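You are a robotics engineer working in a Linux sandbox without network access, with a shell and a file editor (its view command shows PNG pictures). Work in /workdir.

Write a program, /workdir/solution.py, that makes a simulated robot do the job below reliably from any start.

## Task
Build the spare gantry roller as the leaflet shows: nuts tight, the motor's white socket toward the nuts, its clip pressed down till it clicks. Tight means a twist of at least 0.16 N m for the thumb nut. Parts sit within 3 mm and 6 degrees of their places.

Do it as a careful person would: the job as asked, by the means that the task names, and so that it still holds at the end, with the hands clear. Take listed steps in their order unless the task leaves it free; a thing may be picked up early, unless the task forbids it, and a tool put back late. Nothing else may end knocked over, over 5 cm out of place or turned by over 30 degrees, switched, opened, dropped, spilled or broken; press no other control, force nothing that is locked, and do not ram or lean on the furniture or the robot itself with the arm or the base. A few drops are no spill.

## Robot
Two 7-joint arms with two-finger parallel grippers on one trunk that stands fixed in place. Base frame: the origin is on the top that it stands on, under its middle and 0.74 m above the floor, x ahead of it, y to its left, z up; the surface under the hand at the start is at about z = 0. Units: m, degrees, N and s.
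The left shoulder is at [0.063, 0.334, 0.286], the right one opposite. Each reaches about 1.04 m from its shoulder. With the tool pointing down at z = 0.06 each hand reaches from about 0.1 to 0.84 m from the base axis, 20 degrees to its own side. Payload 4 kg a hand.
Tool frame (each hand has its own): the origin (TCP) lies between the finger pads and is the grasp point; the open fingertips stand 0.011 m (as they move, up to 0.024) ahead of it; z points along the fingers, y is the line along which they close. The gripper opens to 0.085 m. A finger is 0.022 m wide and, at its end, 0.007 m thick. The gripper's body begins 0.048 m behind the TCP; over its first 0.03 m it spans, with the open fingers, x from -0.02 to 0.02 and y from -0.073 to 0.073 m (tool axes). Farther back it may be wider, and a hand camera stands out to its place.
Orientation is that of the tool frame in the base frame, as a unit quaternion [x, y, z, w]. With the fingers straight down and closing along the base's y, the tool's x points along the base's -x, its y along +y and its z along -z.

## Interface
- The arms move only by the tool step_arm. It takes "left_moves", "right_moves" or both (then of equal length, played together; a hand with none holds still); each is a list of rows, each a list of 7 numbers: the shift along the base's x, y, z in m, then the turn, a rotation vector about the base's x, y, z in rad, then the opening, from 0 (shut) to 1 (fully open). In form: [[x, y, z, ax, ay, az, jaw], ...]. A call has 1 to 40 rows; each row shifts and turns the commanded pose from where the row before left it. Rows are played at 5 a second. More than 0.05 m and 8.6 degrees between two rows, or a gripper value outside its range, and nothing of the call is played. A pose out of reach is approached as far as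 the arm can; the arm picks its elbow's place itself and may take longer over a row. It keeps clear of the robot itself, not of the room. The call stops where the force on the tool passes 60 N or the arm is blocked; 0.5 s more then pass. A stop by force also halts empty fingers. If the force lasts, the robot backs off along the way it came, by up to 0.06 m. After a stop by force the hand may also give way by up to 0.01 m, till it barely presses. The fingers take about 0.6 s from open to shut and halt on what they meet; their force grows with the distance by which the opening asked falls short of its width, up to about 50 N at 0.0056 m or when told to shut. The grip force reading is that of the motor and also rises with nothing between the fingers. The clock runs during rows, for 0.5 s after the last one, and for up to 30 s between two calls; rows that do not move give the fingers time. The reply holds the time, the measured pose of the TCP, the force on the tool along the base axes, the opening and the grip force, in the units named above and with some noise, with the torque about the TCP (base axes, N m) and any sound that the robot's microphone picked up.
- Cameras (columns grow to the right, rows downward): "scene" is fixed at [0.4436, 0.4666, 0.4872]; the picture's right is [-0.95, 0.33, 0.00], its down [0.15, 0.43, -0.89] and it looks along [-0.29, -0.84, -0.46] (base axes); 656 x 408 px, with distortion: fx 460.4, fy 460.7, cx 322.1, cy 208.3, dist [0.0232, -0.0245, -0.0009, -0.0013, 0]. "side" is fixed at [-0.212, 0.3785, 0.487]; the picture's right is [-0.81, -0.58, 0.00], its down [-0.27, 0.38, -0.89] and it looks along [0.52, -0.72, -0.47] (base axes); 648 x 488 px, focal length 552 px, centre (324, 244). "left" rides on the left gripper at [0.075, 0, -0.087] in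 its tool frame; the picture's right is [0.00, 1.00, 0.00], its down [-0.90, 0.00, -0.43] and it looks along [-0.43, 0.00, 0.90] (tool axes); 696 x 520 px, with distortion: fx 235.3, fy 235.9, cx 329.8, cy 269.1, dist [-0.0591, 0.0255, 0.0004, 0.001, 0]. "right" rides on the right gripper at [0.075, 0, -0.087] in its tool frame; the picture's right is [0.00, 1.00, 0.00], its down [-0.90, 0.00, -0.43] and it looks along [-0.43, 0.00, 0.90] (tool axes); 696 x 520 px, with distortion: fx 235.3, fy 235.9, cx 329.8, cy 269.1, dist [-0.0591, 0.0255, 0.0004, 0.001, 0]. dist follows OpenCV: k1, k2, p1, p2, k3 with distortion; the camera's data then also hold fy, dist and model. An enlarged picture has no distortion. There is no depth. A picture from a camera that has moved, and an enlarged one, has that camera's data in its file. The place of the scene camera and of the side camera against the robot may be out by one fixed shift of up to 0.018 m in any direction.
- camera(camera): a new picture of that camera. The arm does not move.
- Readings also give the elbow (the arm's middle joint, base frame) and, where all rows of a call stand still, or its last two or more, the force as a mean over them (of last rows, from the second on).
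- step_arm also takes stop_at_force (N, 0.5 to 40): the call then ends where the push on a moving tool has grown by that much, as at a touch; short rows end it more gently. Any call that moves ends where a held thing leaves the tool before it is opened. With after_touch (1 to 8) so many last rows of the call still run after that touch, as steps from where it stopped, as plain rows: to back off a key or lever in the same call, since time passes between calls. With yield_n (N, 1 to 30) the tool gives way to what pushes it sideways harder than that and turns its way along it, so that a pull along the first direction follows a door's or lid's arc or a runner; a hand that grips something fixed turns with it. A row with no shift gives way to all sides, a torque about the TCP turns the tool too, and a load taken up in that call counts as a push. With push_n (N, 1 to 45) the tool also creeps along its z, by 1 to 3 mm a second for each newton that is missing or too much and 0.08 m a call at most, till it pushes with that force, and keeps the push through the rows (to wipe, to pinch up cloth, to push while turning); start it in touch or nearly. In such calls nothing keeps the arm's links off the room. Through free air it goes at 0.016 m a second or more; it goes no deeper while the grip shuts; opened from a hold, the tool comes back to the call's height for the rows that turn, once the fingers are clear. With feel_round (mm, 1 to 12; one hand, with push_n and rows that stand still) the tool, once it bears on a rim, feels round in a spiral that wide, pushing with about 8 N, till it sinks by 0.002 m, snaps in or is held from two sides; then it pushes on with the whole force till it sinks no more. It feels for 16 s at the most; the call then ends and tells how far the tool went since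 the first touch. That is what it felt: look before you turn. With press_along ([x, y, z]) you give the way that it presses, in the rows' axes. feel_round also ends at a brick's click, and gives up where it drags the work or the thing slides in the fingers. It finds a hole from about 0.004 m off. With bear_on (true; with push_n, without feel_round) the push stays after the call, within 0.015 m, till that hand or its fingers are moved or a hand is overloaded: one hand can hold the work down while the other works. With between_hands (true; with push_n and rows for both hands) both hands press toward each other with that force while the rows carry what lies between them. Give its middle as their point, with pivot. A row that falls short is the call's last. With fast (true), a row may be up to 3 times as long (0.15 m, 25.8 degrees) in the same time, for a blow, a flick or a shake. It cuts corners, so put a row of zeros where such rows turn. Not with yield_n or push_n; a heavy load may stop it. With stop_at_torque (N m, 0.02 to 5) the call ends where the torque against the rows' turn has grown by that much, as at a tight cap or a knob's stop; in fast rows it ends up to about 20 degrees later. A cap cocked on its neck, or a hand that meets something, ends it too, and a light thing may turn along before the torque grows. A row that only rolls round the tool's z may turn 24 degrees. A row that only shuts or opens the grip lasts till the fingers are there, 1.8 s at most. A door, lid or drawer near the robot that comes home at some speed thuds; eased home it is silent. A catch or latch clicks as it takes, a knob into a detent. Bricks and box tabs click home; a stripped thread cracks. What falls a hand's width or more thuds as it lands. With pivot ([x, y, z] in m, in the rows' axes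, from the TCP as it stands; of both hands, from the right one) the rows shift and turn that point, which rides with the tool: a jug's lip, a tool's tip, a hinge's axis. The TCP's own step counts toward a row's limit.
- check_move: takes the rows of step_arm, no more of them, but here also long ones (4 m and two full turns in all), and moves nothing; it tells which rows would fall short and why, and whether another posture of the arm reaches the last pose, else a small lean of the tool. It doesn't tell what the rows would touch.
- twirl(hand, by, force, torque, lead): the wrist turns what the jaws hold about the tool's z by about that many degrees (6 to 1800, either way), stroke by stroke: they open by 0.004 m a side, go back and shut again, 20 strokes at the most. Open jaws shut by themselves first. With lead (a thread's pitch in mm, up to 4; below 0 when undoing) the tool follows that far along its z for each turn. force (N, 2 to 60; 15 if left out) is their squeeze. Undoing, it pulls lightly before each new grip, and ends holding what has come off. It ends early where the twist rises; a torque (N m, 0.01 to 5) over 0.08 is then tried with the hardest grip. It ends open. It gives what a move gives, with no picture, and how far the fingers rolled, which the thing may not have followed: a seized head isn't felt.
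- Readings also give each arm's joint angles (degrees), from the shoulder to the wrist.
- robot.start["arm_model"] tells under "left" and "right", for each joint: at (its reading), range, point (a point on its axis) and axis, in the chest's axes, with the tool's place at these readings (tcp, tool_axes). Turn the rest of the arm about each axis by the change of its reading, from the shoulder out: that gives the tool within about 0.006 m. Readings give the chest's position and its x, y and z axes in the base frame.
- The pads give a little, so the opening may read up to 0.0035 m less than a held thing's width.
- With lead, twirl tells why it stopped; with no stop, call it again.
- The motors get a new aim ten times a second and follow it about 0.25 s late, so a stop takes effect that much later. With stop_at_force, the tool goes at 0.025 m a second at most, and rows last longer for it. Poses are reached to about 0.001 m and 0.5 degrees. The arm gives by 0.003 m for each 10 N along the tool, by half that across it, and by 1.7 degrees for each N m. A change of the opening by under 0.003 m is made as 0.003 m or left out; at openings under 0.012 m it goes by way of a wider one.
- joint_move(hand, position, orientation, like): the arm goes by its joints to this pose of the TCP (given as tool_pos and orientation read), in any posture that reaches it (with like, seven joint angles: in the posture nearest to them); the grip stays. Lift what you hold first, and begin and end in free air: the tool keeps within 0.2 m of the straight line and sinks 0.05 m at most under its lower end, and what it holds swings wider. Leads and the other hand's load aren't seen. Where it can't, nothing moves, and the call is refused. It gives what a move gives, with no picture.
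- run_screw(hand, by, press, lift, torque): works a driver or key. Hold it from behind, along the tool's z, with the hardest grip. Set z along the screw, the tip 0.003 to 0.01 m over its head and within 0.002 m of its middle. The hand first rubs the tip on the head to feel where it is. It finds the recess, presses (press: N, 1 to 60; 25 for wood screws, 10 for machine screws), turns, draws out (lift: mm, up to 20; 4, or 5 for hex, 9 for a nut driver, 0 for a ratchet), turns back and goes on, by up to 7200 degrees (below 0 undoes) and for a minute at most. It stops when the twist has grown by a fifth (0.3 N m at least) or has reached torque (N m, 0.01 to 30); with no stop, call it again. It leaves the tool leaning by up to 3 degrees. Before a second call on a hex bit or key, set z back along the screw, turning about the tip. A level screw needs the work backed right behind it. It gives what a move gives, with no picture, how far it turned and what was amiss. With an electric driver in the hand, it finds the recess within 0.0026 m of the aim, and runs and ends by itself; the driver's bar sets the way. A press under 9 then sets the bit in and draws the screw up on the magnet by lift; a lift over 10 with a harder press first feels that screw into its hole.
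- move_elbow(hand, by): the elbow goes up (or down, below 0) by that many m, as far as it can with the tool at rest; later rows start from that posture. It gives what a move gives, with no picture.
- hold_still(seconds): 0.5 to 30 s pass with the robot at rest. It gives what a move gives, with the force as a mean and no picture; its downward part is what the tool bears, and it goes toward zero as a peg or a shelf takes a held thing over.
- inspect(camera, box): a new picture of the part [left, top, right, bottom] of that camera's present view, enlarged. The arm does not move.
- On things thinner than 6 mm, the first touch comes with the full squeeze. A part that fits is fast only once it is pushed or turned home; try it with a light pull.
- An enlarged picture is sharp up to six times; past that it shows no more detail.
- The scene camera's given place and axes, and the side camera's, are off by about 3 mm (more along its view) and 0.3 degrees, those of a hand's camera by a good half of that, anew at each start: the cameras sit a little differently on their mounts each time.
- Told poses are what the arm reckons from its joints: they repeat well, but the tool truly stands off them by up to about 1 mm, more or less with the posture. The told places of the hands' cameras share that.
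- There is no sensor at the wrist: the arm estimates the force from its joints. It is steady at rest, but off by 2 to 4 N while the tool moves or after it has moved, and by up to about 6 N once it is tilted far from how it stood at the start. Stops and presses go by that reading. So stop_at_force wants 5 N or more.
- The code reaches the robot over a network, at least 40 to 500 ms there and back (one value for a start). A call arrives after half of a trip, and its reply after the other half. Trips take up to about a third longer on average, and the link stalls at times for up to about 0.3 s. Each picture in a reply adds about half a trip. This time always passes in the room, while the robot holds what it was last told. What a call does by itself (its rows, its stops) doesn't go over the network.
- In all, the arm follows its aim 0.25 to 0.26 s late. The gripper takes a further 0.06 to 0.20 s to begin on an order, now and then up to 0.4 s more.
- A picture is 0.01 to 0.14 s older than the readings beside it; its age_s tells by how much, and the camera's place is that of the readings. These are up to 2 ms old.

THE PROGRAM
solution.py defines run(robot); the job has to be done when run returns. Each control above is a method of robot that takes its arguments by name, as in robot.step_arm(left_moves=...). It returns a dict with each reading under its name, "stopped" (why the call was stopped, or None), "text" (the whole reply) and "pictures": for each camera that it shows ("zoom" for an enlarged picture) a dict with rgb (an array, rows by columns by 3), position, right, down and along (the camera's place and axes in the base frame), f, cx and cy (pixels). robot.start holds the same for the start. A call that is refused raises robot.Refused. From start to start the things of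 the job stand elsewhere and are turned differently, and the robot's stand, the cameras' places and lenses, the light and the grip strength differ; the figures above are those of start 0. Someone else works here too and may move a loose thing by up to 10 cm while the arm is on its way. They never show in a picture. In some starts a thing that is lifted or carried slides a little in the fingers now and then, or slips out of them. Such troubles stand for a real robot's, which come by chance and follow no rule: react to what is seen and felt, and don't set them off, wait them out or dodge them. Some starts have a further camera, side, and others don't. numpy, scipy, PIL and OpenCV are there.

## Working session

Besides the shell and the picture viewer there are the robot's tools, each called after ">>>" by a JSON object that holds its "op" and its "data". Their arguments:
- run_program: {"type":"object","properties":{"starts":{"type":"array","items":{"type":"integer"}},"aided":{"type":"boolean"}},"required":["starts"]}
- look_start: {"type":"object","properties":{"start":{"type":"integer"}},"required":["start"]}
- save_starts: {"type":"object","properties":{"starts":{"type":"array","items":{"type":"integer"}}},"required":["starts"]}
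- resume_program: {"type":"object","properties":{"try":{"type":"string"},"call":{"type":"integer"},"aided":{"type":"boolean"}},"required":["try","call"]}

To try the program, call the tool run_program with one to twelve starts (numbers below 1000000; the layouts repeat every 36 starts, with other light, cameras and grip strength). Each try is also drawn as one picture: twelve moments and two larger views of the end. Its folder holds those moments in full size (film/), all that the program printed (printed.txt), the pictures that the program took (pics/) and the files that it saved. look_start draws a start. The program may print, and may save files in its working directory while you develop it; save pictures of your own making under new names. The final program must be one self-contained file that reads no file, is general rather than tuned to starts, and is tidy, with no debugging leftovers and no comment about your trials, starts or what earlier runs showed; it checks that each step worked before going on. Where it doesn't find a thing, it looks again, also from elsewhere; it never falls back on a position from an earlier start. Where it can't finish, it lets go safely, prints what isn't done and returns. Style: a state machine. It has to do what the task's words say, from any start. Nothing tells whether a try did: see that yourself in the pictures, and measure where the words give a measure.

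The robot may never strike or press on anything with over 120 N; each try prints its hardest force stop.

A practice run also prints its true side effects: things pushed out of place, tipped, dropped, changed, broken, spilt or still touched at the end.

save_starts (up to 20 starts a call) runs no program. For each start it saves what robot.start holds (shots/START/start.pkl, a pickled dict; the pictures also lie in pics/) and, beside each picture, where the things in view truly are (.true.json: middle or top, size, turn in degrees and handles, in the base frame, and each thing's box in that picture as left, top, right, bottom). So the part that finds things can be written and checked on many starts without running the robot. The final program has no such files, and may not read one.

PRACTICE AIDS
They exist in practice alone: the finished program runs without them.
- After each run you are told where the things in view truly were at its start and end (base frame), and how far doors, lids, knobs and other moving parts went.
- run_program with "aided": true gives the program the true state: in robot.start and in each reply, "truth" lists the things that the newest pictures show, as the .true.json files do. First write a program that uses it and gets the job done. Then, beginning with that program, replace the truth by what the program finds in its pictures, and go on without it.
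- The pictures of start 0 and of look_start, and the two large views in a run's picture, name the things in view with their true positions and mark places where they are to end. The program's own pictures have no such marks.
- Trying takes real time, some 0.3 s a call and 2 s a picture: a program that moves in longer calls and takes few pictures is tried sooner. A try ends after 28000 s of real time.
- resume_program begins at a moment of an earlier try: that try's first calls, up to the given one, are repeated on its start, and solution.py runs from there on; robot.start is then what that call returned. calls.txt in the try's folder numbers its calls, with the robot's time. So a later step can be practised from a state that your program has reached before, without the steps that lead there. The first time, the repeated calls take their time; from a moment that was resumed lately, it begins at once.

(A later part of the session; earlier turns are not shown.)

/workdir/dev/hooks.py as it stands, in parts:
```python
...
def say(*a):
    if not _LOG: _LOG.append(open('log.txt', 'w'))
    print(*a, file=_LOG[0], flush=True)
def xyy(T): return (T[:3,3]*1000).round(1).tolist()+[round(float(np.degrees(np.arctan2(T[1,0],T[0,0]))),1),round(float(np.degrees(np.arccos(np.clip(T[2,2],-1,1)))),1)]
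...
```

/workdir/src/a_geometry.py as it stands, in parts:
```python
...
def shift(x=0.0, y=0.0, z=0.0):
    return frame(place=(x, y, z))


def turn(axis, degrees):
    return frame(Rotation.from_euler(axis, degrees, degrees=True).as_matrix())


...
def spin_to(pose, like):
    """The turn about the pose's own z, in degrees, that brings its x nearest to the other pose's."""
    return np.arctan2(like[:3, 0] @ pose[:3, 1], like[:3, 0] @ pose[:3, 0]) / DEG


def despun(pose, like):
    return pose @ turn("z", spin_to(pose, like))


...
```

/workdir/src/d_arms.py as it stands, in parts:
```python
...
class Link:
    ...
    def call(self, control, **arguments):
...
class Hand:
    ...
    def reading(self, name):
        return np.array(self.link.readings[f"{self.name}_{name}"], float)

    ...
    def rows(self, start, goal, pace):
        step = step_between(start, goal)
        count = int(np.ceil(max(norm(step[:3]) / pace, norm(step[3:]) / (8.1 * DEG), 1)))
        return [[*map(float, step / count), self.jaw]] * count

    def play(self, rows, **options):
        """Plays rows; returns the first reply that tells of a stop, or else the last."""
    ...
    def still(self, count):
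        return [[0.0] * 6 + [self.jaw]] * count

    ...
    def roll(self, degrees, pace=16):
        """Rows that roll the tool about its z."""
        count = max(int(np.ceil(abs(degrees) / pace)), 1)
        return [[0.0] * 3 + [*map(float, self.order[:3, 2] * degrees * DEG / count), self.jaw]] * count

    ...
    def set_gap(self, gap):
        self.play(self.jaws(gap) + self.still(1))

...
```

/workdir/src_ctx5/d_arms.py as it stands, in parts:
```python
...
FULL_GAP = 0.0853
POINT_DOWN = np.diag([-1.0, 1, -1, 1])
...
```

```bash
cd /workdir && ls && wc -l src/* && cat dev/x4.py && cat resume.sh build.sh && python3 -c "
import json,glob
f=sorted(glob.glob('shots/0/pics/*.true.json'))[0]
d=json.load(open(f))
print(type(d)); print(json.dumps(d)[:1500])"
```

```text
__pycache__
build.sh
dev
pics
resume.sh
runs
shots
solution.py
src
src_ctx5
start0
view
   162 src/a_geometry.py
   275 src/b_shapes.py
   241 src/c_vision.py
   284 src/d_arms.py
   235 src/e_planning.py
   191 src/f_bench.py
   201 src/g_grips.py
   174 src/h_lookout.py
   375 src/i_job.py
  2138 total
def _go(job, state):
    hand = job.hand; hand.order = hand.pose; hand.jaw = hand.gap / FULL_GAP
    def note(s):
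        r = job.link.call('camera', camera=hand.name); h = hand
        t = [x for x in r.get('truth', []) if 'nut' in str(x.get('name', x))]
        t = [x for x in t if abs(x['middle'][2] - 0.068) < 0.01] if t and isinstance(t[0], dict) else r.get('truth')
        say('NOTE', s, 'T', h.reading('wrist_torque'), 'F', h.reading('force'), 'yaw %.1f' % xyy(h.pose)[3], 'ord %.1f' % xyy(h.order)[3], 'gap %.1f' % (h.gap * 1e3), 'gf', h.reading('grasp_force'), str([(x.get('middle'), x.get('turn', x)) for x in t] if t and isinstance(t, list) else t)[:300])
    r = job.link.call('hold_still', seconds=0.5); say(list(r))
    hand.order = hand.pose
    middle = shift(0.2299, -0.029, 0.0936) @ turn('z', 0) @ POINT_DOWN
    middle = middle @ turn('z', 180) if abs(spin_to(middle, hand.pose)) > 90 else middle
    def back():
        hand.set_gap(NUT_GAP); start = middle @ turn('z', -55)
        hand.play(hand.roll(-55 - spin_to(middle, hand.order)) + hand.rows(despun(hand.order, start), start, 0.005))
    high = 0
    for stroke in range(5):
        back(); hand.set_gap(0.0255); note('light')
        for k in range(7):
            hand.play(hand.roll(15) + hand.still(1)); note('turn')
            high += abs(hand.reading('wrist_torque')[2]) > 0.22
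            if high >= 4: break
        if high >= 4: break
    back(); hand.set_gap(0); note('hard')
    for k in range(16):
        r = hand.play(hand.roll(4 if k < 10 else 10) + hand.still(1)); note('turn')
        if 'heard' in r['text']: break
    hand.set_gap(NUT_GAP); note('open')
#!/bin/bash
# ./resume.sh RUN CALL [extra.py]: builds a solution that goes on from that checkpoint
cd /workdir
f=$(ls runs/$1*/cp_$2_*.z | head -1); echo $f
python - "$f" > dev/_resume.py <<'X'
import sys, base64
print("\n_BLOB = %r" % base64.b64encode(open(sys.argv[1],'rb').read()))
print("""
def _run(robot):
    import base64
    job, state = _load(base64.b64decode(_BLOB), robot)
    _go(job, state)
def _go(job, state):
    if hasattr(job, 'work'): return job.work(getattr(job, state))
    state = getattr(job, state)
    while state: state = state()
""")
X
cat $3 /dev/null >> dev/_resume.py
./build.sh dev/_resume.py
#!/bin/bash
cd /workdir
if [ "$1" = final ]; then cat src/[a-z]_*.py > solution.py; else cat src/[a-z]_*.py dev/hooks.py $1 > solution.py; fi
python -m py_compile solution.py && wc -l solution.py
<class 'dict'>
{"time_s": 0.0, "things": [{"name": "spacer", "centre": [0.278, 0.045, 0.005], "size": [0.016, 0.016, 0.01], "yaw": -119.0, "tilt": 0, "foot_top_z": [0.0, 0.01], "box": [399, -18, 414, -4]}, {"name": "spacer", "centre": [0.423, -0.154, 0.005], "size": [0.016, 0.016, 0.01], "yaw": 155.0, "tilt": 0, "foot_top_z": [0.0, 0.01], "box": [250, 118, 263, 132]}, {"name": "grooved wheel", "centre": [0.368, -0.115, 0.007], "size": [0.034, 0.034, 0.014], "yaw": 115.0, "tilt": 0, "foot_top_z": [0.0, 0.014], "box": [265, 61, 293, 95]}, {"name": "spacer", "centre": [0.268, -0.032, 0.005], "size": [0.016, 0.016, 0.01], "yaw": -90.0, "tilt": 0, "foot_top_z": [0.0, 0.01]}, {"name": "spacer",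 "centre": [0.47, -0.122, 0.005], "size": [0.016, 0.016, 0.01], "yaw": 147.0, "tilt": 0, "foot_top_z": [0.0, 0.01], "box": [275, 153, 287, 165]}, {"name": "grooved wheel", "centre": [0.292, -0.173, 0.007], "size": [0.034, 0.034, 0.014], "yaw": -19.0, "tilt": 0, "foot_top_z": [0.0, 0.014], "box": [209, -19, 243, 23]}, {"name": "spacer", "centre": [0.414, -0.285, 0.005], "size": [0.016, 0.016, 0.01], "yaw": -145.0, "tilt": 0, "foot_top_z": [0.0, 0.01], "box": [160, 112, 175, 127]}, {"name": "spacer", "centre": [0.181, -0.212, 0.005], "size": [0.016, 0.016, 0.01], "yaw": 179.0, "tilt": 0, "foot_top_z": [0.0, 0.01]}, {"name": "grooved wheel", "centre": [0.114, 0.04, 0.007], "size": [0.034, 0.034, 0.014], "yaw": 144.0, "tilt": 0, "foot_top_z": [0.0, 0.014]}, {"name": "belt idler", "centre": [0.153, -0.322, 0.006
```

```bash
cd /workdir && cat src/i_job.py
```

```text
# ---------------------------------------------------------------- the job

PATIENCE = 12       # setbacks with one part before the job is given up
NUT_TWIST = 0.3     # N m; tight is 0.16
NUT_TRAVEL = 6.9 * MM
NUT_LEAD = 1.25 * MM / 360
NUT_GAP = 0.035     # of the fingers between two strokes


class Job:
    """The state machine. Each state is a method that returns the next one."""

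    def __init__(self, robot):
        self.link = Link(robot)
        self.hands = [Hand(name, self.link) for name in HANDS]
        self.room = Room()
        self.planner = Planner(self.room, self.hands)
        self.lookout = Lookout(self.planner)
        self.todo = [(shape, seat) for shape, places in STEPS for seat in places]
        self.surveyed, self.setbacks = False, 0
        self.plan = None
        self.in_hand = None     # the held part's pose in the tool's frame
        self.goal = None        # the pose in which it is to be let go
        self.turned = 0         # degrees that the present nut has gone down its bolt
        self.last_seen = None   # where a part was before it went missing

    def work(self, state):
        while state:
            try:
                state = state()
            except Trouble as trouble:
                print(f"{state.__name__}: {trouble}")
                self.setbacks += 1
                state = self.recover if self.setbacks <= PATIENCE else self.give_up

    # -- what the states need to know

    @property
    def hand(self):
        return self.planner.working

    @property
    def seat(self):
        return self.room.jig @ self.todo[0][1]

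    def wanted(self, shape):
        return sum(each is shape for each, _ in self.todo)

    def loose(self, shape):
        parts = [part for part in self.room.parts if part.shape is shape and not part.seated]
        return sorted(parts, key=lambda part: -part.score)[:self.wanted(shape)]

    def missing(self):
        return [shape for shape in STOCK if len(self.loose(shape)) < self.wanted(shape)]

    def holding(self):
        hand = self.hand
        return (self.in_hand is not None and hand.gap > hand.jaw * FULL_GAP + 0.5 * MM
                and abs(hand.gap - self.plan.grip.width) < 4 * MM)

    def lose(self, part):
        self.room.parts = [other for other in self.room.parts if other is not part]
        self.last_seen = part.pose[:3, 3]

    def entry(self):
        """How far over its goal the held part first has to fit."""
        shape = self.plan.part.shape
        if not self.plan.to_seat:
            return 0.005
        if shape in (MOTOR, CLIP):
            return 0.0092 if shape is MOTOR else 0.048
        return (PIN_TIP if shape is IDLER else BOLT_TIP) * MM - lowest_point(shape, self.goal)

    def withdraw(self, reach, rise=0.0):
        """Takes the hand straight back as far as the reach's hover, or higher."""
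        hand, way = self.hand, reach.hover[:3, 3] - reach.tool[:3, 3]
        share = (reach.hover[2, 3] - hand.order[2, 3]) / way[2]
        if share > 0:
            hover = shift(*share * way) @ hand.order
            hand.move((shift(*0.08 * share * way) @ hand.order, 0.003), (hover, 0.02), (shift(z=rise) @ hover, 0.025))

    # -- finding

    def orient(self):
        """Finds the jig, the leaflet and the walls before an arm comes down."""
        room = self.room
        near = [hand.first_view for hand in self.hands]
        fixed = [View(picture) for name, picture in self.link.robot.start["pictures"].items() if name not in HANDS]
        room.jig = find_jig(near + fixed)
        for step in ((-0.06, 0.1, 0.05), (0, -0.2, 0), (-0.08, 0.1, 0.05)):
            if room.jig is None:
                for hand in self.hands[::1 if step[1] > 0 else -1]:
                    hand.move((shift(*step) @ hand.order, 0.025))
                near = [hand.picture() for hand in self.hands]
                room.jig = find_jig(near)
        if room.jig is None:
            return self.give_up
        for view, hand in zip(near, self.hands):
            learn_bench(view, room.jig)
            hand.first_view.bench = view.bench
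        room.furniture = [find_leaflet(near, room.jig), NEXT_WORKPLACE.moved(room.jig)]
        for view in near:
            view.blockers += room.furniture
        room.walls = find_walls(near, room.jig)
        return self.survey

    def survey(self):
        """Lists the parts on the bench and maps what else stands there."""
        cells = self.lookout.bench_cells(0.03)
        weights = np.exp(-((carry(inverse(self.room.jig), cells)[:, :2] / (0.4, 0.6)) ** 2).sum(1))
        for station in range(7):
            if station < 3 or self.missing():
                self.lookout.look_around(cells, weights, STOCK, fallen=station > 4)
        self.room.clutter = map_clutter(self.lookout.overviews, self.room)
        self.surveyed = True
        return self.choose

    def seek(self):
        """Looks for a missing part: first around where it was, then farther and farther off."""
        cells = self.lookout.bench_cells(0.02)
        middle = self.room.jig[:3, 3] if self.last_seen is None else self.last_seen
        spread = norm((cells - middle)[:, :2])
        weights = np.exp(-(spread / 0.12) ** 2) + 0.02 * np.exp(-spread / 0.3)
        shapes = [shape for shape in STOCK if self.wanted(shape)]
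        self.last_seen = None
        for station in range(7):
            self.lookout.look_around(cells, weights, shapes, 0.25 if station < 2 else 0.33, fallen=True)
            if self.todo[0][0] not in self.missing():
                return self.choose
        raise Trouble(f"a {self.todo[0][0].name} is not to be seen")

    # -- fetching

    def choose(self):
        if not self.todo:
            return self.finish
        self.plan = None
        parts = self.loose(self.todo[0][0])
        if not parts or self.last_seen is not None:
            return self.seek
        parts.sort(key=lambda part: norm(part.pose[:3, 3] - self.hand.pose[:3, 3]) + len(part.tried))
        tactics = Tactics(self.planner, {hand: self.planner.change_cost(hand) for hand in self.hands})
        self.plan = tactics.choose(parts, self.seat)
        if self.plan is None:
            self.lose(parts[0])
            raise Trouble(f"no way to take a {parts[0].shape.name}")
        return self.approach

    def approach(self):
        plan, part = self.plan, self.plan.part
        self.lookout.take_up(plan.hand, plan.grip.opening)
        part.tried.append(plan.pick.tool)
        self.planner.travel(plan.hand, plan.pick, later=[plan.place.joints])
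        found = self.lookout.locate(plan.hand, part)
        if found.score < 0.5:
            self.lose(part)
            raise Trouble(f"the {part.shape.name} is not where it was")
        change, correction = step_between(part.pose, found.pose), found.pose @ inverse(part.pose)
        part.pose = found.pose
        if (abs(change) > leeway(6, 6, 6, 8)).any():
            part.tried.pop()
            self.setbacks += 0.5
            return self.choose if self.setbacks <= PATIENCE else self.give_up
        plan.pick.tool, plan.pick.hover = correction @ plan.pick.tool, correction @ plan.pick.hover
        return self.pick

    def pick(self):
        plan, hand = self.plan, self.hand
        tool, hover = plan.pick.tool, plan.pick.hover
        try:
            if hand.feel((shift(*0.7 * (hover - tool)[:3, 3]) @ tool, 0.005), (tool, 0.005), force=8):
                if hand.pose[2, 3] - tool[2, 3] > 0.004:
                    raise Trouble("the fingers met something")
                rise = 0.002 + fingertip(plan.grip.width) - fingertip(plan.grip.opening)
                hand.move((shift(z=hand.pose[2, 3] + rise - hand.order[2, 3]) @ hand.order, 0.003))
            self.in_hand = inverse(plan.grip.pose)
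            hand.set_gap(0)
            if not self.holding():
                self.in_hand = None
                hand.set_gap(plan.grip.opening)
                self.lose(plan.part)
                raise Trouble(f"the fingers did not get the {plan.part.shape.name}")
        finally:
            self.withdraw(plan.pick, 0.015)
        return self.bring

    def bring(self):
        plan, hand, place = self.plan, self.hand, self.plan.place
        plan.part.tried.append(place.tool)
        sides = (SWEEP, -SWEEP) if plan.part.shape is NUT and plan.to_seat else ()
        later = [hand.arm.rolled(place.joints, place.tool, np.linspace(0, side, 8))[-1] for side in sides]
        self.planner.travel(hand, place, plan.part, self.in_hand, later)
        return self.aim

    # -- seating

    def aim(self):
        """Measures the part in the fingers and its seat with one camera from one place."""
        plan, hand, shape = self.plan, self.hand, self.plan.part.shape
        held = self.lookout.in_fingers(hand, shape, self.in_hand)
        if held.support > 0.35:
            self.in_hand = held.pose
        self.goal = plan.place.tool @ inverse(plan.grip.pose)
        if plan.to_seat:
            jig = self.lookout.jig_from(hand, shape.placed(hand.pose @ self.in_hand))
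            mouth = np.r_[self.goal[:2, 3], BOLT_TIP * MM]
            offset = carry(jig @ inverse(self.room.jig), mouth) - mouth
            self.goal = nudged(self.goal, np.r_[offset, 0, 0, spin_to(self.room.jig, jig) * DEG])
        return self.insert

    def insert(self):
        plan, hand, shape = self.plan, self.hand, self.plan.part.shape
        tool, entry = self.goal @ inverse(self.in_hand), self.entry()
        height = hand.order[2, 3] - tool[2, 3]
        legs = [(max(height - 0.004, entry + 0.008), 5), (entry + 0.002, 5), (entry - 0.003, 2)]
        legs += [(0.003, 5)] * bool(entry > 0.008) + [(-0.001, 2)]
        hand.feel(*((shift(z=rise) @ tool, pace * MM) for rise, pace in legs))
        if plan.to_seat and shape in (NUT, CLIP):
            return self.start_nut if shape is NUT else self.snap
        allowed = 0.0025 if shape in (PLATE, MOTOR) else max(entry - 0.006, 0.0025)
        if plan.to_seat and hand.pose[2, 3] - tool[2, 3] > allowed:
            hand.play(hand.still(3), push_n=8, feel_round=3, press_along=[0, 0, -1])
        if hand.pose[2, 3] - tool[2, 3] > (allowed if plan.to_seat else 0.006):
            raise Trouble(f"the {shape.name} does not go down")
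        return self.release

    def start_nut(self):
        """Turns the held nut about its bolt, with a light push, until it is on the thread."""
        hand = self.hand
        miss = (hand.pose @ self.in_hand)[2, 3] - NUT_TRAVEL - self.goal[2, 3]
        if abs(miss) > 0.003:
            raise Trouble("the nut is not on the bolt's tip")
        self.goal = shift(z=miss) @ self.goal
        onward = self.nut_range()[1]
        pushed = inverse(self.goal) @ shift(z=-1.2 * MM) @ hand.order
        hand.move(*((self.goal @ turn("z", -angle) @ pushed, 0.005) for angle in range(0, onward + 1, 8)))
        self.in_hand, self.turned = None, max(onward, 1)
        hand.set_gap(NUT_GAP)
        return self.run_down

    def nut_rise(self):
        return max(NUT_TRAVEL - self.turned * NUT_LEAD, 0)

    def nut_range(self):
        lowest = shift(z=max(self.nut_rise() - 2 * SWEEP * NUT_LEAD, 0)) @ self.plan.place.tool
        return self.planner.roll_range(self.hand, self.plan.part, lowest, NUT_GAP)

    def stroke(self, gap, pace, twist, most):
        """Takes a new grip on the nut and turns it on; tells whether the twist rose by so much."""
        hand = self.hand
        back, onward = self.nut_range()
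        if onward - back < 40:
            raise Trouble("no room to turn the nut")
        middle = shift(z=self.nut_rise()) @ self.goal @ self.plan.grip.pose
        angle, start = min(onward - back, most), middle @ turn("z", back)
        hand.check(hand.play(hand.roll(back - spin_to(middle, hand.order)) + hand.rows(despun(hand.order, start), start, 0.005)))
        reply = hand.play(hand.jaws(gap) + hand.rows(start, shift(z=-angle * NUT_LEAD) @ start, 0.005)
                          + hand.roll(angle, pace) + hand.still(1), stop_at_torque=twist)
        self.turned += spin_to(middle, hand.pose) - back
        gripped = abs(hand.gap - self.plan.grip.width) < 2.5 * MM
        hand.set_gap(NUT_GAP)
        if not gripped:
            raise Trouble("the fingers lost the nut")
        return bool(reply["stopped"])

    def run_down(self):
        """Spins the nut down in a light grip, which slips before it can do harm."""
        firm = self.stroke(0.0255, 16, 0.22, 2 * SWEEP)
        return self.tighten if firm or self.turned > 1.2 * NUT_TRAVEL / NUT_LEAD else self.run_down

    def tighten(self):
        if self.stroke(0, 5, NUT_TWIST, 60):
            self.turned = 0
            return self.release
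        if self.turned > 1.6 * NUT_TRAVEL / NUT_LEAD:
            raise Trouble("the nut does not come tight")
        return self.run_down

    def snap(self):
        """Feels the clip's legs into their slots and pushes it home."""
        hand = self.hand
        reply = hand.play(hand.still(3), push_n=40, feel_round=3, press_along=[0, 0, -1])
        if (hand.pose @ self.in_hand)[2, 3] - self.goal[2, 3] > 0.0065:
            raise Trouble("the clip does not go down")
        return self.release

    def release(self):
        plan, hand = self.plan, self.hand
        self.in_hand, plan.part.pose = None, self.goal
        hand.set_gap(plan.grip.opening)
        self.withdraw(plan.place, 0.02)
        if not plan.to_seat:
            plan.part.tried.clear()
            self.setbacks += 1
            return self.choose if self.setbacks <= PATIENCE else self.give_up
        return self.press if plan.part.shape is CLIP else self.verify

    def press(self):
        """Presses the clip home with the shut fingertips."""
        plan, hand = self.plan, self.hand
        self.lookout.close_look(hand, CLIP, self.goal, 0.01)
        hand.set_gap(0)
        top = shift(*self.goal[:3, 3]) @ shift(z=CLIP_TOP * MM + fingertip(0))
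        tools = [top @ turn("z", yaw) @ POINT_DOWN for yaw in range(0, 360, 30)]
        reaches = [self.planner.reach(hand, self.room.gauge(), tool, shift(z=0.035) @ tool) for tool in tools]
        reach = min(filter(None, reaches), key=lambda each: each.cost + travel_time(hand.joints, each.joints))
        self.planner.travel(hand, reach)
        hand.feel((reach.tool, 0.003))
        for force in (15, 25, 35, 45):
            reply = hand.play(hand.still(8), push_n=force)
            if "click" in reply["text"]:
                break
        self.withdraw(reach, 0.02)
        hand.set_gap(FULL_GAP)
        return self.verify

    def verify(self):
        part = self.plan.part
        if not self.lookout.on_seat(self.hand, part, self.seat):
            self.lose(part)
            raise Trouble(f"the {part.shape.name} is not on its seat")
        part.pose, part.seated = self.seat, True
        self.todo.pop(0)
        self.setbacks = 0
        return self.choose

    # -- setbacks and endings

    def recover(self):
        """Gets the hand clear, and goes on from what it still holds."""
        plan, hand = self.plan, self.hand
        if not self.surveyed:
            return self.orient if self.room.jig is None else self.survey
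        if self.in_hand is None:
            return self.choose
        at_seat = plan.to_seat and norm((hand.pose @ self.in_hand - self.seat)[:2, 3]) < 0.01
        if not self.holding():
            plan.part.pose, self.in_hand = hand.pose @ self.in_hand, None
            self.withdraw(plan.place if at_seat else plan.pick, 0.02)
            hand.set_gap(plan.grip.opening)
            if at_seat:
                return self.verify
            self.lose(plan.part)
            return self.seek
        if norm((hand.pose - plan.place.tool)[:2, 3]) < 0.03:
            self.withdraw(plan.place)
        tactics = Tactics(self.planner, {hand: 0})
        onward = tactics.transfer(plan.part, None, self.seat, [plan.grip], True) if plan.to_seat else None
        if onward is None or self.setbacks % 4 > 2:
            onward = tactics.detour(plan.part, None, self.seat, [plan.grip]) or onward
        self.plan = onward or plan
        return self.bring

    def finish(self):
        with contextlib.suppress(Trouble):
            self.hand.move((shift(z=0.05) @ self.hand.order, 0.02))
        print("The gantry roller is built.")

    def give_up(self):
        """Lowers whatever is held until it rests, lets go, and tells what is left to do."""
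        hand = self.hand
        with contextlib.suppress(Trouble):
            if self.holding():
                start = hand.order
                hand.feel((shift(z=-lowest_point(self.plan.part.shape, start @ self.in_hand)) @ start, 0.005))
                hand.set_gap(self.plan.grip.opening)
                hand.move((start, 0.02))
        print("Not done:", ", ".join(shape.name for shape, _ in self.todo))


def run(robot):
    job = Job(robot)
    job.work(job.orient)
```

```bash
cd /workdir && cat src/d_arms.py && cat dev/hooks.py
```

```text
# ---------------------------------------------------------------- the robot

class Trouble(Exception):
    """A step did not work out."""


class Refusal(Trouble):
    """The robot would not make a move."""


FULL_GAP = 0.0853
POINT_DOWN = np.diag([-1.0, 1, -1, 1])
CAMERA = shift(0.075, 0, -0.087) @ turn("y", -25.46) @ turn("z", 90)    # in the tool's frame, as built
STAR = unit(np.array([way for way in itertools.product((-1.0, 0, 1), repeat=3) if any(way)]))
WRIST_BALLS = np.array(
    [(0, 0, z, 44) for z in (-112, -135, -160, -190, -220, -250, -280)] + [(-41, 0, z, 19) for z in (-86, -101, -116)]
    + [(81, 0, -97, 24), (55, 0, -100, 18)] + [(58, y, z, 27) for y in (-26, 0, 26) for z in (-140, -165)]) * MM


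def fingertip(gap):
    """How far the fingertips stand ahead of the TCP."""
    return 0.011 + 0.93 * (np.sqrt(0.057 ** 2 - (gap / 2 - 0.005) ** 2) - 0.0429)


@functools.lru_cache(maxsize=None)
def gripper(gap_mm):
    """The gripper at an opening, in the tool frame: as solids and as balls (x, y, z, radius)."""
    inner, tip, link = gap_mm / 2, fingertip(gap_mm * MM) / MM, 62 + 11 * gap_mm / 85
    sections = np.array([(11, inner, inner + 7, tip), (11, inner, inner + 7, tip - 5),
                         (11, inner, inner + 12, tip - 7), (11, inner, inner + 18, tip - 34),
                         (15, inner + 2, inner + 28, tip - 42), (19, 8, link, -65), (19, 0, link, -90)])
    solids, balls = [box(-20, 20, -40, 40, -92, -48)], [WRIST_BALLS]
    for side, (lower, upper) in itertools.product((1, -1), zip(sections, sections[1:])):
        ends = [raised(rectangle(-half, half, y0, y1), z) * (1, side, 1) * MM for half, y0, y1, z in (lower, upper)]
        solids.append(Solid(np.vstack(ends)))
        spacing, radius = (6, 0) if upper[3] > tip - 35 else (14, 2 * MM)
        for share in np.arange(0, 1, 1 / np.ceil((lower[3] - upper[3]) / spacing / 1.5)):
            corners = ends[0] + share * (ends[1] - ends[0])
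            for a, b in zip(corners, np.roll(corners, 1, 0)):
                points = np.linspace(a, b, int(np.ceil(norm(b - a) / MM / spacing)), endpoint=False)
                balls.append(raised(points, radius))
    return solids, np.vstack(balls)


def rod(start, end, radius):
    return Solid(np.vstack([start + radius * STAR, end + radius * STAR]))


def turns(axis, angles):
    skew = np.cross(np.eye(3), axis)
    angles = np.asarray(angles)[..., None, None]
    return np.eye(3) + np.sin(angles) * skew + (1 - np.cos(angles)) * (skew @ skew)


class Arm:
    """The kinematics of one arm. Joint angles are in degrees, one posture to a row."""

    def __init__(self, model, chest):
        points = np.array([*model["point"], model["tcp"]]) + chest
        axes, tool = unit(np.array(model["axis"], float)), np.array(model["tool_axes"]).T
        for j, angle in enumerate(model["at"]):
            back = turns(axes[j], -angle * DEG)
            points[j + 1:] = (points[j + 1:] - points[j]) @ back.T + points[j]
            axes[j + 1:] = axes[j + 1:] @ back.T
            tool = back @ tool
        self.points, self.axes, self.tool = points, axes.round(), tool.round()
        self.limits = np.array(model["range"])
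        self.shoulder = np.array([*points[0, :2], points[1, 2]])
        self.upper, self.fore, self.wrist = np.diff(points[1::2, 2])

    def chain(self, joints):
        """The joints' places with the TCP last, the joints' axes, and the tool's axes."""
        joints = np.atleast_2d(joints) * DEG
        spin, places, axes = np.eye(3), [np.tile(self.points[0], (len(joints), 1))], []
        for j in range(7):
            spin = spin @ turns(self.axes[j], joints[:, j])
            axes.append(spin @ self.axes[j])
            places.append(places[-1] + spin @ (self.points[j + 1] - self.points[j]))
        return np.stack(places, 1), np.stack(axes, 1), spin @ self.tool

    def tool_pose(self, joints):
        places, _, tools = self.chain(joints)
        return frame(tools[0], places[0, 7])

    def solve(self, joints, pose):
        """The postures nearest to the given ones that reach the pose, and whether they do."""
        for _ in range(5):
            places, axes, tools = self.chain(joints)
            spin = Rotation.from_matrix(pose[:3, :3] @ tools.transpose(0, 2, 1)).as_rotvec()
            error = np.c_[pose[:3, 3] - places[:, 7], spin]
            rates = np.concatenate([np.cross(axes, places[:, 7:] - places[:, :7]), axes], 2)
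            normal = rates.transpose(0, 2, 1) @ rates + 1e-5 * np.eye(6)
            joints = joints + (rates @ np.linalg.solve(normal, error[..., None]))[..., 0] / DEG
        return joints, norm(error) < 2e-3

    def postures(self, pose, swivels=np.arange(-60, 61, 12.0)):
        """Elbow-up postures for the pose, and how far each swings the elbow aside."""
        span = pose[:3, 3] - pose[:3, 2] * self.wrist - self.shoulder
        length, along = norm(span), unit(span)
        if not self.upper - self.fore + 0.01 < length < self.upper + self.fore - 0.012:
            return np.zeros((0, 7)), np.zeros(0)
        ahead = (self.upper ** 2 - self.fore ** 2 + length ** 2) / (2 * length)
        side = unit(np.cross((0, 0, 1), along))
        aside = np.outer(np.cos(swivels * DEG), np.cross(along, side)) + np.outer(np.sin(swivels * DEG), side)
        elbows = np.tile(ahead * along + np.sqrt(self.upper ** 2 - ahead ** 2) * aside, (2, 1))
        lean = np.repeat((1, -1), len(swivels))
        y_axis, z_axis = np.eye(3)[1:]
        first = np.arctan2(lean * elbows[:, 1], lean * elbows[:, 0])
        second = lean * np.arccos(np.clip(elbows[:, 2] / self.upper, -1, 1))
        spin = turns(z_axis, first) @ turns(y_axis, second)
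        fore = np.einsum("nji,nj->ni", spin, span - elbows)
        third, fourth = np.arctan2(fore[:, 1], fore[:, 0]), np.arccos(np.clip(fore[:, 2] / self.fore, -1, 1))
        rest = (spin @ turns(z_axis, third) @ turns(y_axis, fourth)).transpose(0, 2, 1) @ pose[:3, :3] @ self.tool.T
        joints = np.c_[first, second, third, fourth, np.arctan2(rest[:, 1, 2], rest[:, 0, 2]),
                       np.arccos(np.clip(rest[:, 2, 2], -1, 1)), np.arctan2(rest[:, 2, 1], -rest[:, 2, 0])]
        joints, reached = self.solve(joints / DEG * self.axes.sum(1), pose)
        keep = reached & (self.slack(joints) > 1.5) & (abs(joints[:, 2]) < 120)
        return joints[keep], abs(np.tile(swivels, 2))[keep]

    def rolled(self, joints, pose, rolls):
        """The postures that the arm picks by itself while the tool rolls from the pose through these angles."""
        postures = [joints[None]]
        for roll in rolls:
            postures.append(self.solve(postures[-1], pose @ turn("z", roll))[0])
        return np.vstack(postures)[1:]

    def slack(self, joints):
        return np.minimum(joints - self.limits[:, 0], self.limits[:, 1] - joints).min(-1)

    def balls(self, joints, tool_balls):
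        """Centres and radii of balls that cover the links and the given balls of the tool."""
        places, _, tools = self.chain(joints)
        links = [places[:, a] + share * (places[:, b] - places[:, a])
                 for a, b, shares in ((1, 3, (0.45, 0.6, 0.75, 0.88, 1)), (3, 5, (0.17, 0.34, 0.5, 0.67, 0.84, 1)))
                 for share in shares]
        held = tool_balls[:, :3] @ tools.transpose(0, 2, 1) + places[:, 7:]
        radii = np.r_[0.06, 0.06, 0.064, 0.07, 0.075, 0.07, 0.06, 0.055, 0.055, 0.06, 0.062, tool_balls[:, 3]]
        return np.concatenate([np.stack(links, 1), held], 1), radii

    def solids(self, joints):
        places, _, tools = self.chain(joints)
        shoulder, elbow, wrist, tcp = places[0, 1::2]
        ahead, camera = tools[0, :, 2], tools[0, :, 0]
        return [rod(shoulder, elbow, 0.066), rod(elbow, wrist, 0.06), rod(wrist, tcp - 0.1 * ahead, 0.05),
                rod(tcp - 0.15 * ahead + 0.03 * camera, tcp - 0.04 * ahead, 0.075)]


class Link:
    """The line to the robot, with its latest readings."""

    def __init__(self, robot):
        self.robot, self.readings = robot, dict(robot.start)

    def call(self, control, **arguments):
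        try:
            reply = getattr(self.robot, control)(**arguments)
        except self.robot.Refused as refusal:
            raise Refusal(f"{control} was refused: {refusal}") from refusal
        self.readings.update(reply)
        return reply


class Hand:
    """One arm with its gripper and its camera."""

    def __init__(self, name, link):
        self.name, self.link = name, link
        start = link.robot.start
        self.arm = Arm(start["arm_model"][name], np.array(start["chest position"]))
        self.jaw = min(1.0, self.gap / FULL_GAP)
        self.first_view = View(start["pictures"][name], blockers=self.solids())
        self.offset = step_between(self.first_view.pose, self.pose @ CAMERA)    # of the camera's told places
        self.camera, self.calibrated = CAMERA, False
        self.order = self.pose    # the pose last commanded, from which further rows count

    def reading(self, name):
        return np.array(self.link.readings[f"{self.name}_{name}"], float)

    @property
    def pose(self):
        return frame(Rotation.from_quat(self.reading("orientation")).as_matrix(), self.reading("tool_pos"))

    @property
    def joints(self):
        return self.reading("joint angles")

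    @property
    def gap(self):
        return float(self.reading("finger_gap"))

    def solids(self, pose=None, gap=None):
        parts = gripper(round((self.gap if gap is None else gap) / MM))[0]
        return [solid.moved(self.pose if pose is None else pose) for solid in parts]

    def rows(self, start, goal, pace):
        step = step_between(start, goal)
        count = int(np.ceil(max(norm(step[:3]) / pace, norm(step[3:]) / (8.1 * DEG), 1)))
        return [[*map(float, step / count), self.jaw]] * count

    def play(self, rows, **options):
        """Plays rows; returns the first reply that tells of a stop, or else the last."""
        for first in range(0, len(rows), 40):
            batch = rows[first:first + 40]
            reply = self.link.call("step_arm", **{self.name + "_moves": batch}, **options)
            path = list(itertools.accumulate(np.repeat(np.array(batch)[:, :6] / 10, 10, 0), nudged, initial=self.order))
            if reply["stopped"]:
                nearest = min(path, key=lambda pose: norm(step_between(pose, self.pose) * (1, 1, 1, 0.1, 0.1, 0.1)))
                self.order = nearest if "row's line" in reply["stopped"] else self.pose
                break
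            self.order = self.pose if "push_n" in options else path[-1]
        return reply

    def still(self, count):
        return [[0.0] * 6 + [self.jaw]] * count

    def jaws(self, gap):
        """The row that brings the fingers to a gap, which later rows then keep."""
        self.jaw = float(np.clip(gap / FULL_GAP, 0, 1))
        return self.still(1)

    def roll(self, degrees, pace=16):
        """Rows that roll the tool about its z."""
        count = max(int(np.ceil(abs(degrees) / pace)), 1)
        return [[0.0] * 3 + [*map(float, self.order[:3, 2] * degrees * DEG / count), self.jaw]] * count

    def through(self, legs):
        poses = [self.order] + [pose for pose, _ in legs]
        return [row for start, (goal, pace) in zip(poses, legs) for row in self.rows(start, goal, pace)]

    def check(self, reply):
        if reply["stopped"]:
            raise Trouble(f"the {self.name} arm was stopped: {reply['stopped']}")

    def move(self, *legs):
        """Moves straight through (pose, metres per row) legs."""
        self.check(self.play(self.through(legs)))

    def feel(self, *legs, force=6):
        """Moves likewise, but slowly and only up to a touch; tells whether there was one."""
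        reply = self.play(self.through(legs) + self.still(1), stop_at_force=force)
        if "as much as was asked" in (reply["stopped"] or ""):
            return True
        self.check(reply)
        if norm(step_between(self.order, self.pose)[:3]) > 5 * MM:
            raise Trouble(f"the {self.name} arm fell short")
        return False

    def set_gap(self, gap):
        self.play(self.jaws(gap) + self.still(1))

    def swing(self, pose, joints):
        reply = self.link.call("joint_move", hand=self.name, position=pose[:3, 3].tolist(), like=joints.tolist(),
                               orientation=Rotation.from_matrix(pose[:3, :3]).as_quat().tolist())
        self.order = self.pose if reply["stopped"] else pose
        self.check(reply)

    def settle(self):
        self.link.call("hold_still", seconds=0.5)

    def viewpoint(self, pose):
        """The camera as it would stand at a pose of the tool, for planning a picture."""
        view = copy.copy(self.first_view)
        view.pose = pose @ self.camera
        return view

    def window(self, points):
        """The box, shaped like the picture and at least a sixth of it, that holds the points."""
        view = self.viewpoint(self.pose)
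        pixels = view.project(points)
        half = view.size * np.clip((np.ptp(pixels, axis=0) / view.size).max(), 1 / 6, 1) / 2
        middle = np.clip((pixels.min(0) + pixels.max(0)) / 2, half, view.size - half)
        return np.r_[middle - half, middle + half]

    def picture(self, window=None, blockers=()):
        if window is None:
            picture = self.link.call("camera", camera=self.name)["pictures"][self.name]
        else:
            corners = [int(round(value)) for value in window]
            picture = self.link.call("inspect", camera=self.name, box=corners)["pictures"]["zoom"]
        view = View(picture, self.first_view.bench, [*self.solids(), *blockers])
        view.pose = nudged(view.pose, self.offset) @ inverse(CAMERA) @ self.camera
        return view


# DEV HOOKS
import pickle as _pk, time as _tm, traceback as _tb
np.set_printoptions(precision=4, suppress=True, linewidth=200)
_LOG = []; _T0 = _tm.time()
def say(*a):
    if not _LOG: _LOG.append(open('log.txt', 'w'))
    print(*a, file=_LOG[0], flush=True)
def xyy(T): return (T[:3,3]*1000).round(1).tolist()+[round(float(np.degrees(np.arctan2(T[1,0],T[0,0]))),1),round(float(np.degrees(np.arccos(np.clip(T[2,2],-1,1)))),1)]
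_N = [0, None]
_call = Link.call
def call(self, control, **k):
    cpu = _tm.process_time() - (_N[1] or _tm.process_time())
    try: r = _call(self, control, **k)
    except Trouble as e:
        say('REFUSED', e, k.get('position'), np.round(k.get('like', 0))); _N[1] = _tm.process_time(); raise
    _N[0] += 1; R = self.readings
    h = k.get('hand') or k.get('camera') or ('left' if 'left_moves' in k else 'right' if 'right_moves' in k else None)
    line = '#%d t%.1f cpu%.1f %s %s' % (_N[0], R['time_s'], cpu, control, h or '')
    if control not in ('camera', 'inspect', 'hold_still'):
        rows = k.get(h + '_moves')
        line += ' ' + str({a: b for a, b in k.items() if a not in ('hand', 'position', 'orientation', 'like', h + '_moves')} or '')
        if rows: line += ' %drows d%s jaw%.1f' % (len(rows), (np.array(rows)[:, :3].sum(0) * 1000).round(1), rows[-1][6] * 85.3)
        line += ' -> %s F%s gap%.1f gf%.0f q%s' % ((np.array(R[h + '_tool_pos']) * 1000).round(1), R[h + '_force'], R[h + '_finger_gap'] * 1000, R[h + '_grasp_force'], np.round(R[h + '_joint angles']).astype(int))
        if 'like' in k: line += ' off%.0f' % abs(np.array(k['like']) - R[h + '_joint angles']).max()
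    extra = [l for l in r['text'].split('\n') if l.strip() and not l.startswith(('time_s', 'left_', 'right_', 'chest', 'stopped')) and (control == 'twirl' or 'joints allow' not in l)]
    if control not in ('camera', 'inspect'): line += ' | ' + ' / '.join(extra) if extra else ''
    if control == 'step_arm' and (r.get('stopped') or 'stop_at_torque' in k): line += ' T%s' % R[h + '_wrist_torque']
    if r.get('stopped'): line += ' STOP:' + (str(r['stopped'])[:19] + ' touch' if 'as much as was asked' in r['stopped'] and control == 'step_arm' else str(r['stopped']))
    say(line); _N[1] = _tm.process_time()
    return r
Link.call = call
_V = {}
_pic = Hand.picture
def picture(self, window=None, blockers=()):
    v = _pic(self, window, blockers); v.number = _N[0]
    _V[v.number] = dict(hand=self.name, camera=self.camera, pose=v.pose, bench=v.bench, tool=self.pose, gap=self.gap, blockers=[b.corners for b in blockers],
                        joints=self.joints, zoom=window is not None, parts=[(p.shape.name, p.pose, p.seated) for p in _JOB[0].room.parts], jig=_JOB[0].room.jig)
    return v
Hand.picture = picture
_FITS = []
_fit = fit
def fit(views, shape, guess, slack, reaches, blockers=()):
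    f = _fit(views, shape, guess, slack, reaches, blockers)
    _FITS.append(([getattr(v, 'number', 0) for v in views], shape.name, guess, f.pose, f.support, f.colour, f.seen))
    return f
_JOB = []
_init = Job.__init__
def init(self, robot):
    _JOB.append(self); _init(self, robot)
Job.__init__ = init
_CHECKPOINTS = ('choose', 'aim', 'tighten', 'snap', 'press', 'seek', 'relocate')
def _named():
    d = {('shape', x.name): x for x in (JIG, BOARD, BASE, LEAFLET, *STOCK)}
    d.update({('grip', sh.name, i): g for sh in GRIPS for i, g in enumerate(GRIPS[sh])})
    d.update({('class', k): v for k, v in globals().items() if isinstance(v, type) and v.__module__ == Job.__module__})
    return d
def _save(job, state):
    import io, zlib
    ids = {id(v): k for k, v in _named().items()}; ids[id(job.link.robot)] = ('robot',)
    ids.update({id(v): ('none',) for v in job.lookout.overviews})
    ids.update({id(h.first_view.rgb): ('none',) for h in job.hands}); ids.update({id(h.first_view._tones): ('dict',) for h in job.hands})
    if 'pictures' in job.link.readings: ids[id(job.link.readings['pictures'])] = ('dict',)
    class P(_pk.Pickler):
        def persistent_id(self, o): return ids.get(id(o))
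        def reducer_override(self, o):
            if type(o).__name__ == 'method': return (str, (o.__name__,))
            return NotImplemented
    b = io.BytesIO()
    try: P(b).dump((job, state, _N[0]))
    except Exception as e: say('no checkpoint', e); return
    open('cp_%d_%s.z' % (_N[0], state), 'wb').write(zlib.compress(b.getvalue()))
def _load(blob, robot):
    import io, zlib
    named = _named()
    class U(_pk.Unpickler):
        def persistent_load(self, k): return {'robot': robot, 'none': None, 'dict': {}}[k[0]] if len(k) == 1 else named[k]
    job, state, n = U(io.BytesIO(zlib.decompress(blob))).load()
    job.lookout.overviews = []; _JOB.append(job); _N[0] = n
    job.link.readings.update(robot.start)
    return job, state
_U = [1e3, 1e3, 1e3, 57.3, 57.3, 57.3]
def _d(a, b): return (step_between(a, b) * _U).round(1)
def _f(f): return 'sup%.2f col%.2f seen%.2f' % (f.support, f.colour, f.seen)
def _wrap(cls, name):
    f = getattr(cls, name)
    def g(self, *a, **k):
        if cls is Job:
            say('==', name)
            if name in _CHECKPOINTS: _save(self, name)
        before = a[1].pose if name == 'locate' else None
        try: r = f(self, *a, **k)
        except Trouble as e:
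            if cls is Job: say('TROUBLE in', name, ':', e)
            raise
        if name == 'calibrate': say('mount', _d(np.eye(4), inverse(CAMERA) @ a[0].camera), 'jig', xyy(self.room.jig))
        if name in ('choose', 'recover') and self.plan and r in (self.approach, self.bring):
            p = self.plan; say('plan', p.part.shape.name, xyy(p.part.pose), p.hand.name, 'pitch', p.grip.pitch, 'cost %.1f pick %.1f place %.1f' % (p.cost, p.pick.cost, p.place.cost), p.pick.joints.round(), p.place.joints.round(), '' if p.to_seat else 'ASIDE %s' % xyy(p.place.tool @ inverse(p.grip.pose)))
        if name == 'locate': say('locate', a[1].shape.name, xyy(r.pose), _d(before, r.pose), _f(r))
        if name == 'in_fingers': say('held', a[1].name, _d(a[2], r.pose), _f(r))
 
        if name == 'jig_from': say('seat', _d(self.room.jig, r), 'sup%.2f seen%.2f' % (_FITS[-1][4], _FITS[-1][6]))
        if name == 'shows_seated':
            b = _FITS[-1]; say('on_seat', a[1].shape.name, r, _d(a[2], b[3]), np.round(b[4:], 2))
        if name in ('run_down', 'tighten', 'start_nut'): say('turned %.0f real %.0f' % (self.turned, _tm.time() - _T0), xyy(self.hand.order))
        if name == 'insert': say('inserted', _d(self.goal @ inverse(self.in_hand), self.hand.pose), 'entry %.1f' % (self.entry() * 1e3))
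        if name in ('survey', 'seek'):
            say('parts', '; '.join('%s %d,%d,%d/%d %.2f' % (p.shape.name, *xyy(p.pose)[:3], xyy(p.pose)[4], p.score) for p in self.room.parts if not p.seated))
        return r
    g.__name__ = name
    setattr(cls, name, g)
for _n in 'orient survey seek choose approach pick bring aim insert start_nut run_down tighten snap release press verify recover finish give_up'.split():
    if hasattr(Job, _n): _wrap(Job, _n)
for _n in 'calibrate locate in_fingers jig_from shows_seated'.split(): _wrap(Lookout, _n)
_run = run
def run(robot):
    try: _run(robot)
    except Exception:
        say(_tb.format_exc()); print('CRASH', _tb.format_exc()[-150:])
    finally:
        j = _JOB[0]
        _pk.dump(dict(views=_V, fits=_FITS, jig=j.room.jig, furniture=[s.corners for s in j.room.furniture], walls=[s.corners for s in j.room.walls],
                      clutter=None if j.room.clutter is None else j.room.clutter.data, parts=[(p.shape.name, p.pose, p.score, p.seated) for p in j.room.parts]), open('dump.pkl', 'wb'))
```

```bash
cd /workdir && python3 -c "
import json,glob
f=sorted(glob.glob('shots/0/pics/*.true.json'))[0]
d=json.load(open(f))
for t in d['things']:
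    if 'nut' in t['name']: print(t)
print([k for k in d])"; cat dev/truth.py | head -40; tail -20 runs/020*/printed.txt | cut -c1-300
```

```text
{'name': 'thumb nut', 'centre': [0.162, -0.393, 0.009], 'size': [0.029, 0.027, 0.018], 'yaw': 62.0, 'tilt': 0, 'foot_top_z': [0.0, 0.018]}
{'name': 'thumb nut', 'centre': [0.282, -0.611, 0.009], 'size': [0.029, 0.027, 0.018], 'yaw': -82.0, 'tilt': 0, 'foot_top_z': [0.0, 0.018]}
{'name': 'thumb nut', 'centre': [0.23, -0.793, 0.009], 'size': [0.029, 0.027, 0.018], 'yaw': 95.0, 'tilt': 0, 'foot_top_z': [0.0, 0.018]}
['time_s', 'things']
import json,glob
def things(s):
    th={}
    for f in sorted(glob.glob(f'/workdir/shots/{s}/pics/*.true.json')):
        for t in json.load(open(f))['things']:
            t.pop('box',None)
            th[(t['name'],tuple(t['centre']))]=t
    return list(th.values())
if __name__=='__main__':
    for s in range(36):
        print(s,[ (t['name'][:5],t['centre'],t['yaw'],t['tilt']) for t in things(s) if t['name'] in('motor plate','stepper motor')], [t for t in things(s) if t['tilt'] and t['name'] not in('motor plate','stepper motor')])
CRASH f abs(x['middle'][2] - 0.068) < 0.01] if t and isinstance(t[0], dict) else r.get('truth')
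                             ~^^^^^^^^^^
KeyError: 'middle'
```

```bash
cd /workdir && cat > dev/x4.py <<'E'
def _go(job, state):
    hand = job.hand; hand.order = hand.pose; hand.jaw = hand.gap / FULL_GAP
    def note(s):
        r = job.link.call('camera', camera=hand.name); h = hand
        try:
            t = [(x['centre'], x['yaw']) for x in r['truth'] if 'nut' in x['name'] and abs(x['centre'][2] - 0.068) < 0.01]
        except Exception as e:
            t = str(r.get('truth'))[:200]
        say('NOTE', s, 'T', h.reading('wrist_torque'), 'F', h.reading('force'), 'yaw %.1f' % xyy(h.pose)[3], 'ord %.1f' % xyy(h.order)[3], 'gap %.1f' % (h.gap * 1e3), 'gf', h.reading('grasp_force'), t)
    r = job.link.call('hold_still', seconds=0.5); say(list(r))
    hand.order = hand.pose
    middle = shift(0.2299, -0.029, 0.0936) @ turn('z', 0) @ POINT_DOWN
    middle = middle @ turn('z', 180) if abs(spin_to(middle, hand.pose)) > 90 else middle
    def back():
        hand.set_gap(NUT_GAP); start = middle @ turn('z', -55)
        hand.play(hand.roll(-55 - spin_to(middle, hand.order)) + hand.rows(despun(hand.order, start), start, 0.005))
    high = 0
    for stroke in range(5):
        back(); hand.set_gap(0.0255); note('light')
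        for k in range(7):
            hand.play(hand.roll(15) + hand.still(1)); note('turn')
            high += abs(hand.reading('wrist_torque')[2]) > 0.22
            if high >= 4: break
        if high >= 4: break
    back(); hand.set_gap(0); note('hard')
    for k in range(16):
        r = hand.play(hand.roll(4 if k < 10 else 10) + hand.still(1)); note('turn')
        if 'heard' in r['text']: break
    hand.set_gap(NUT_GAP); note('open')
E
./resume.sh 019 257 dev/x4.py
```

```text
runs/019_start3/cp_257_choose.z
2303 solution.py
```

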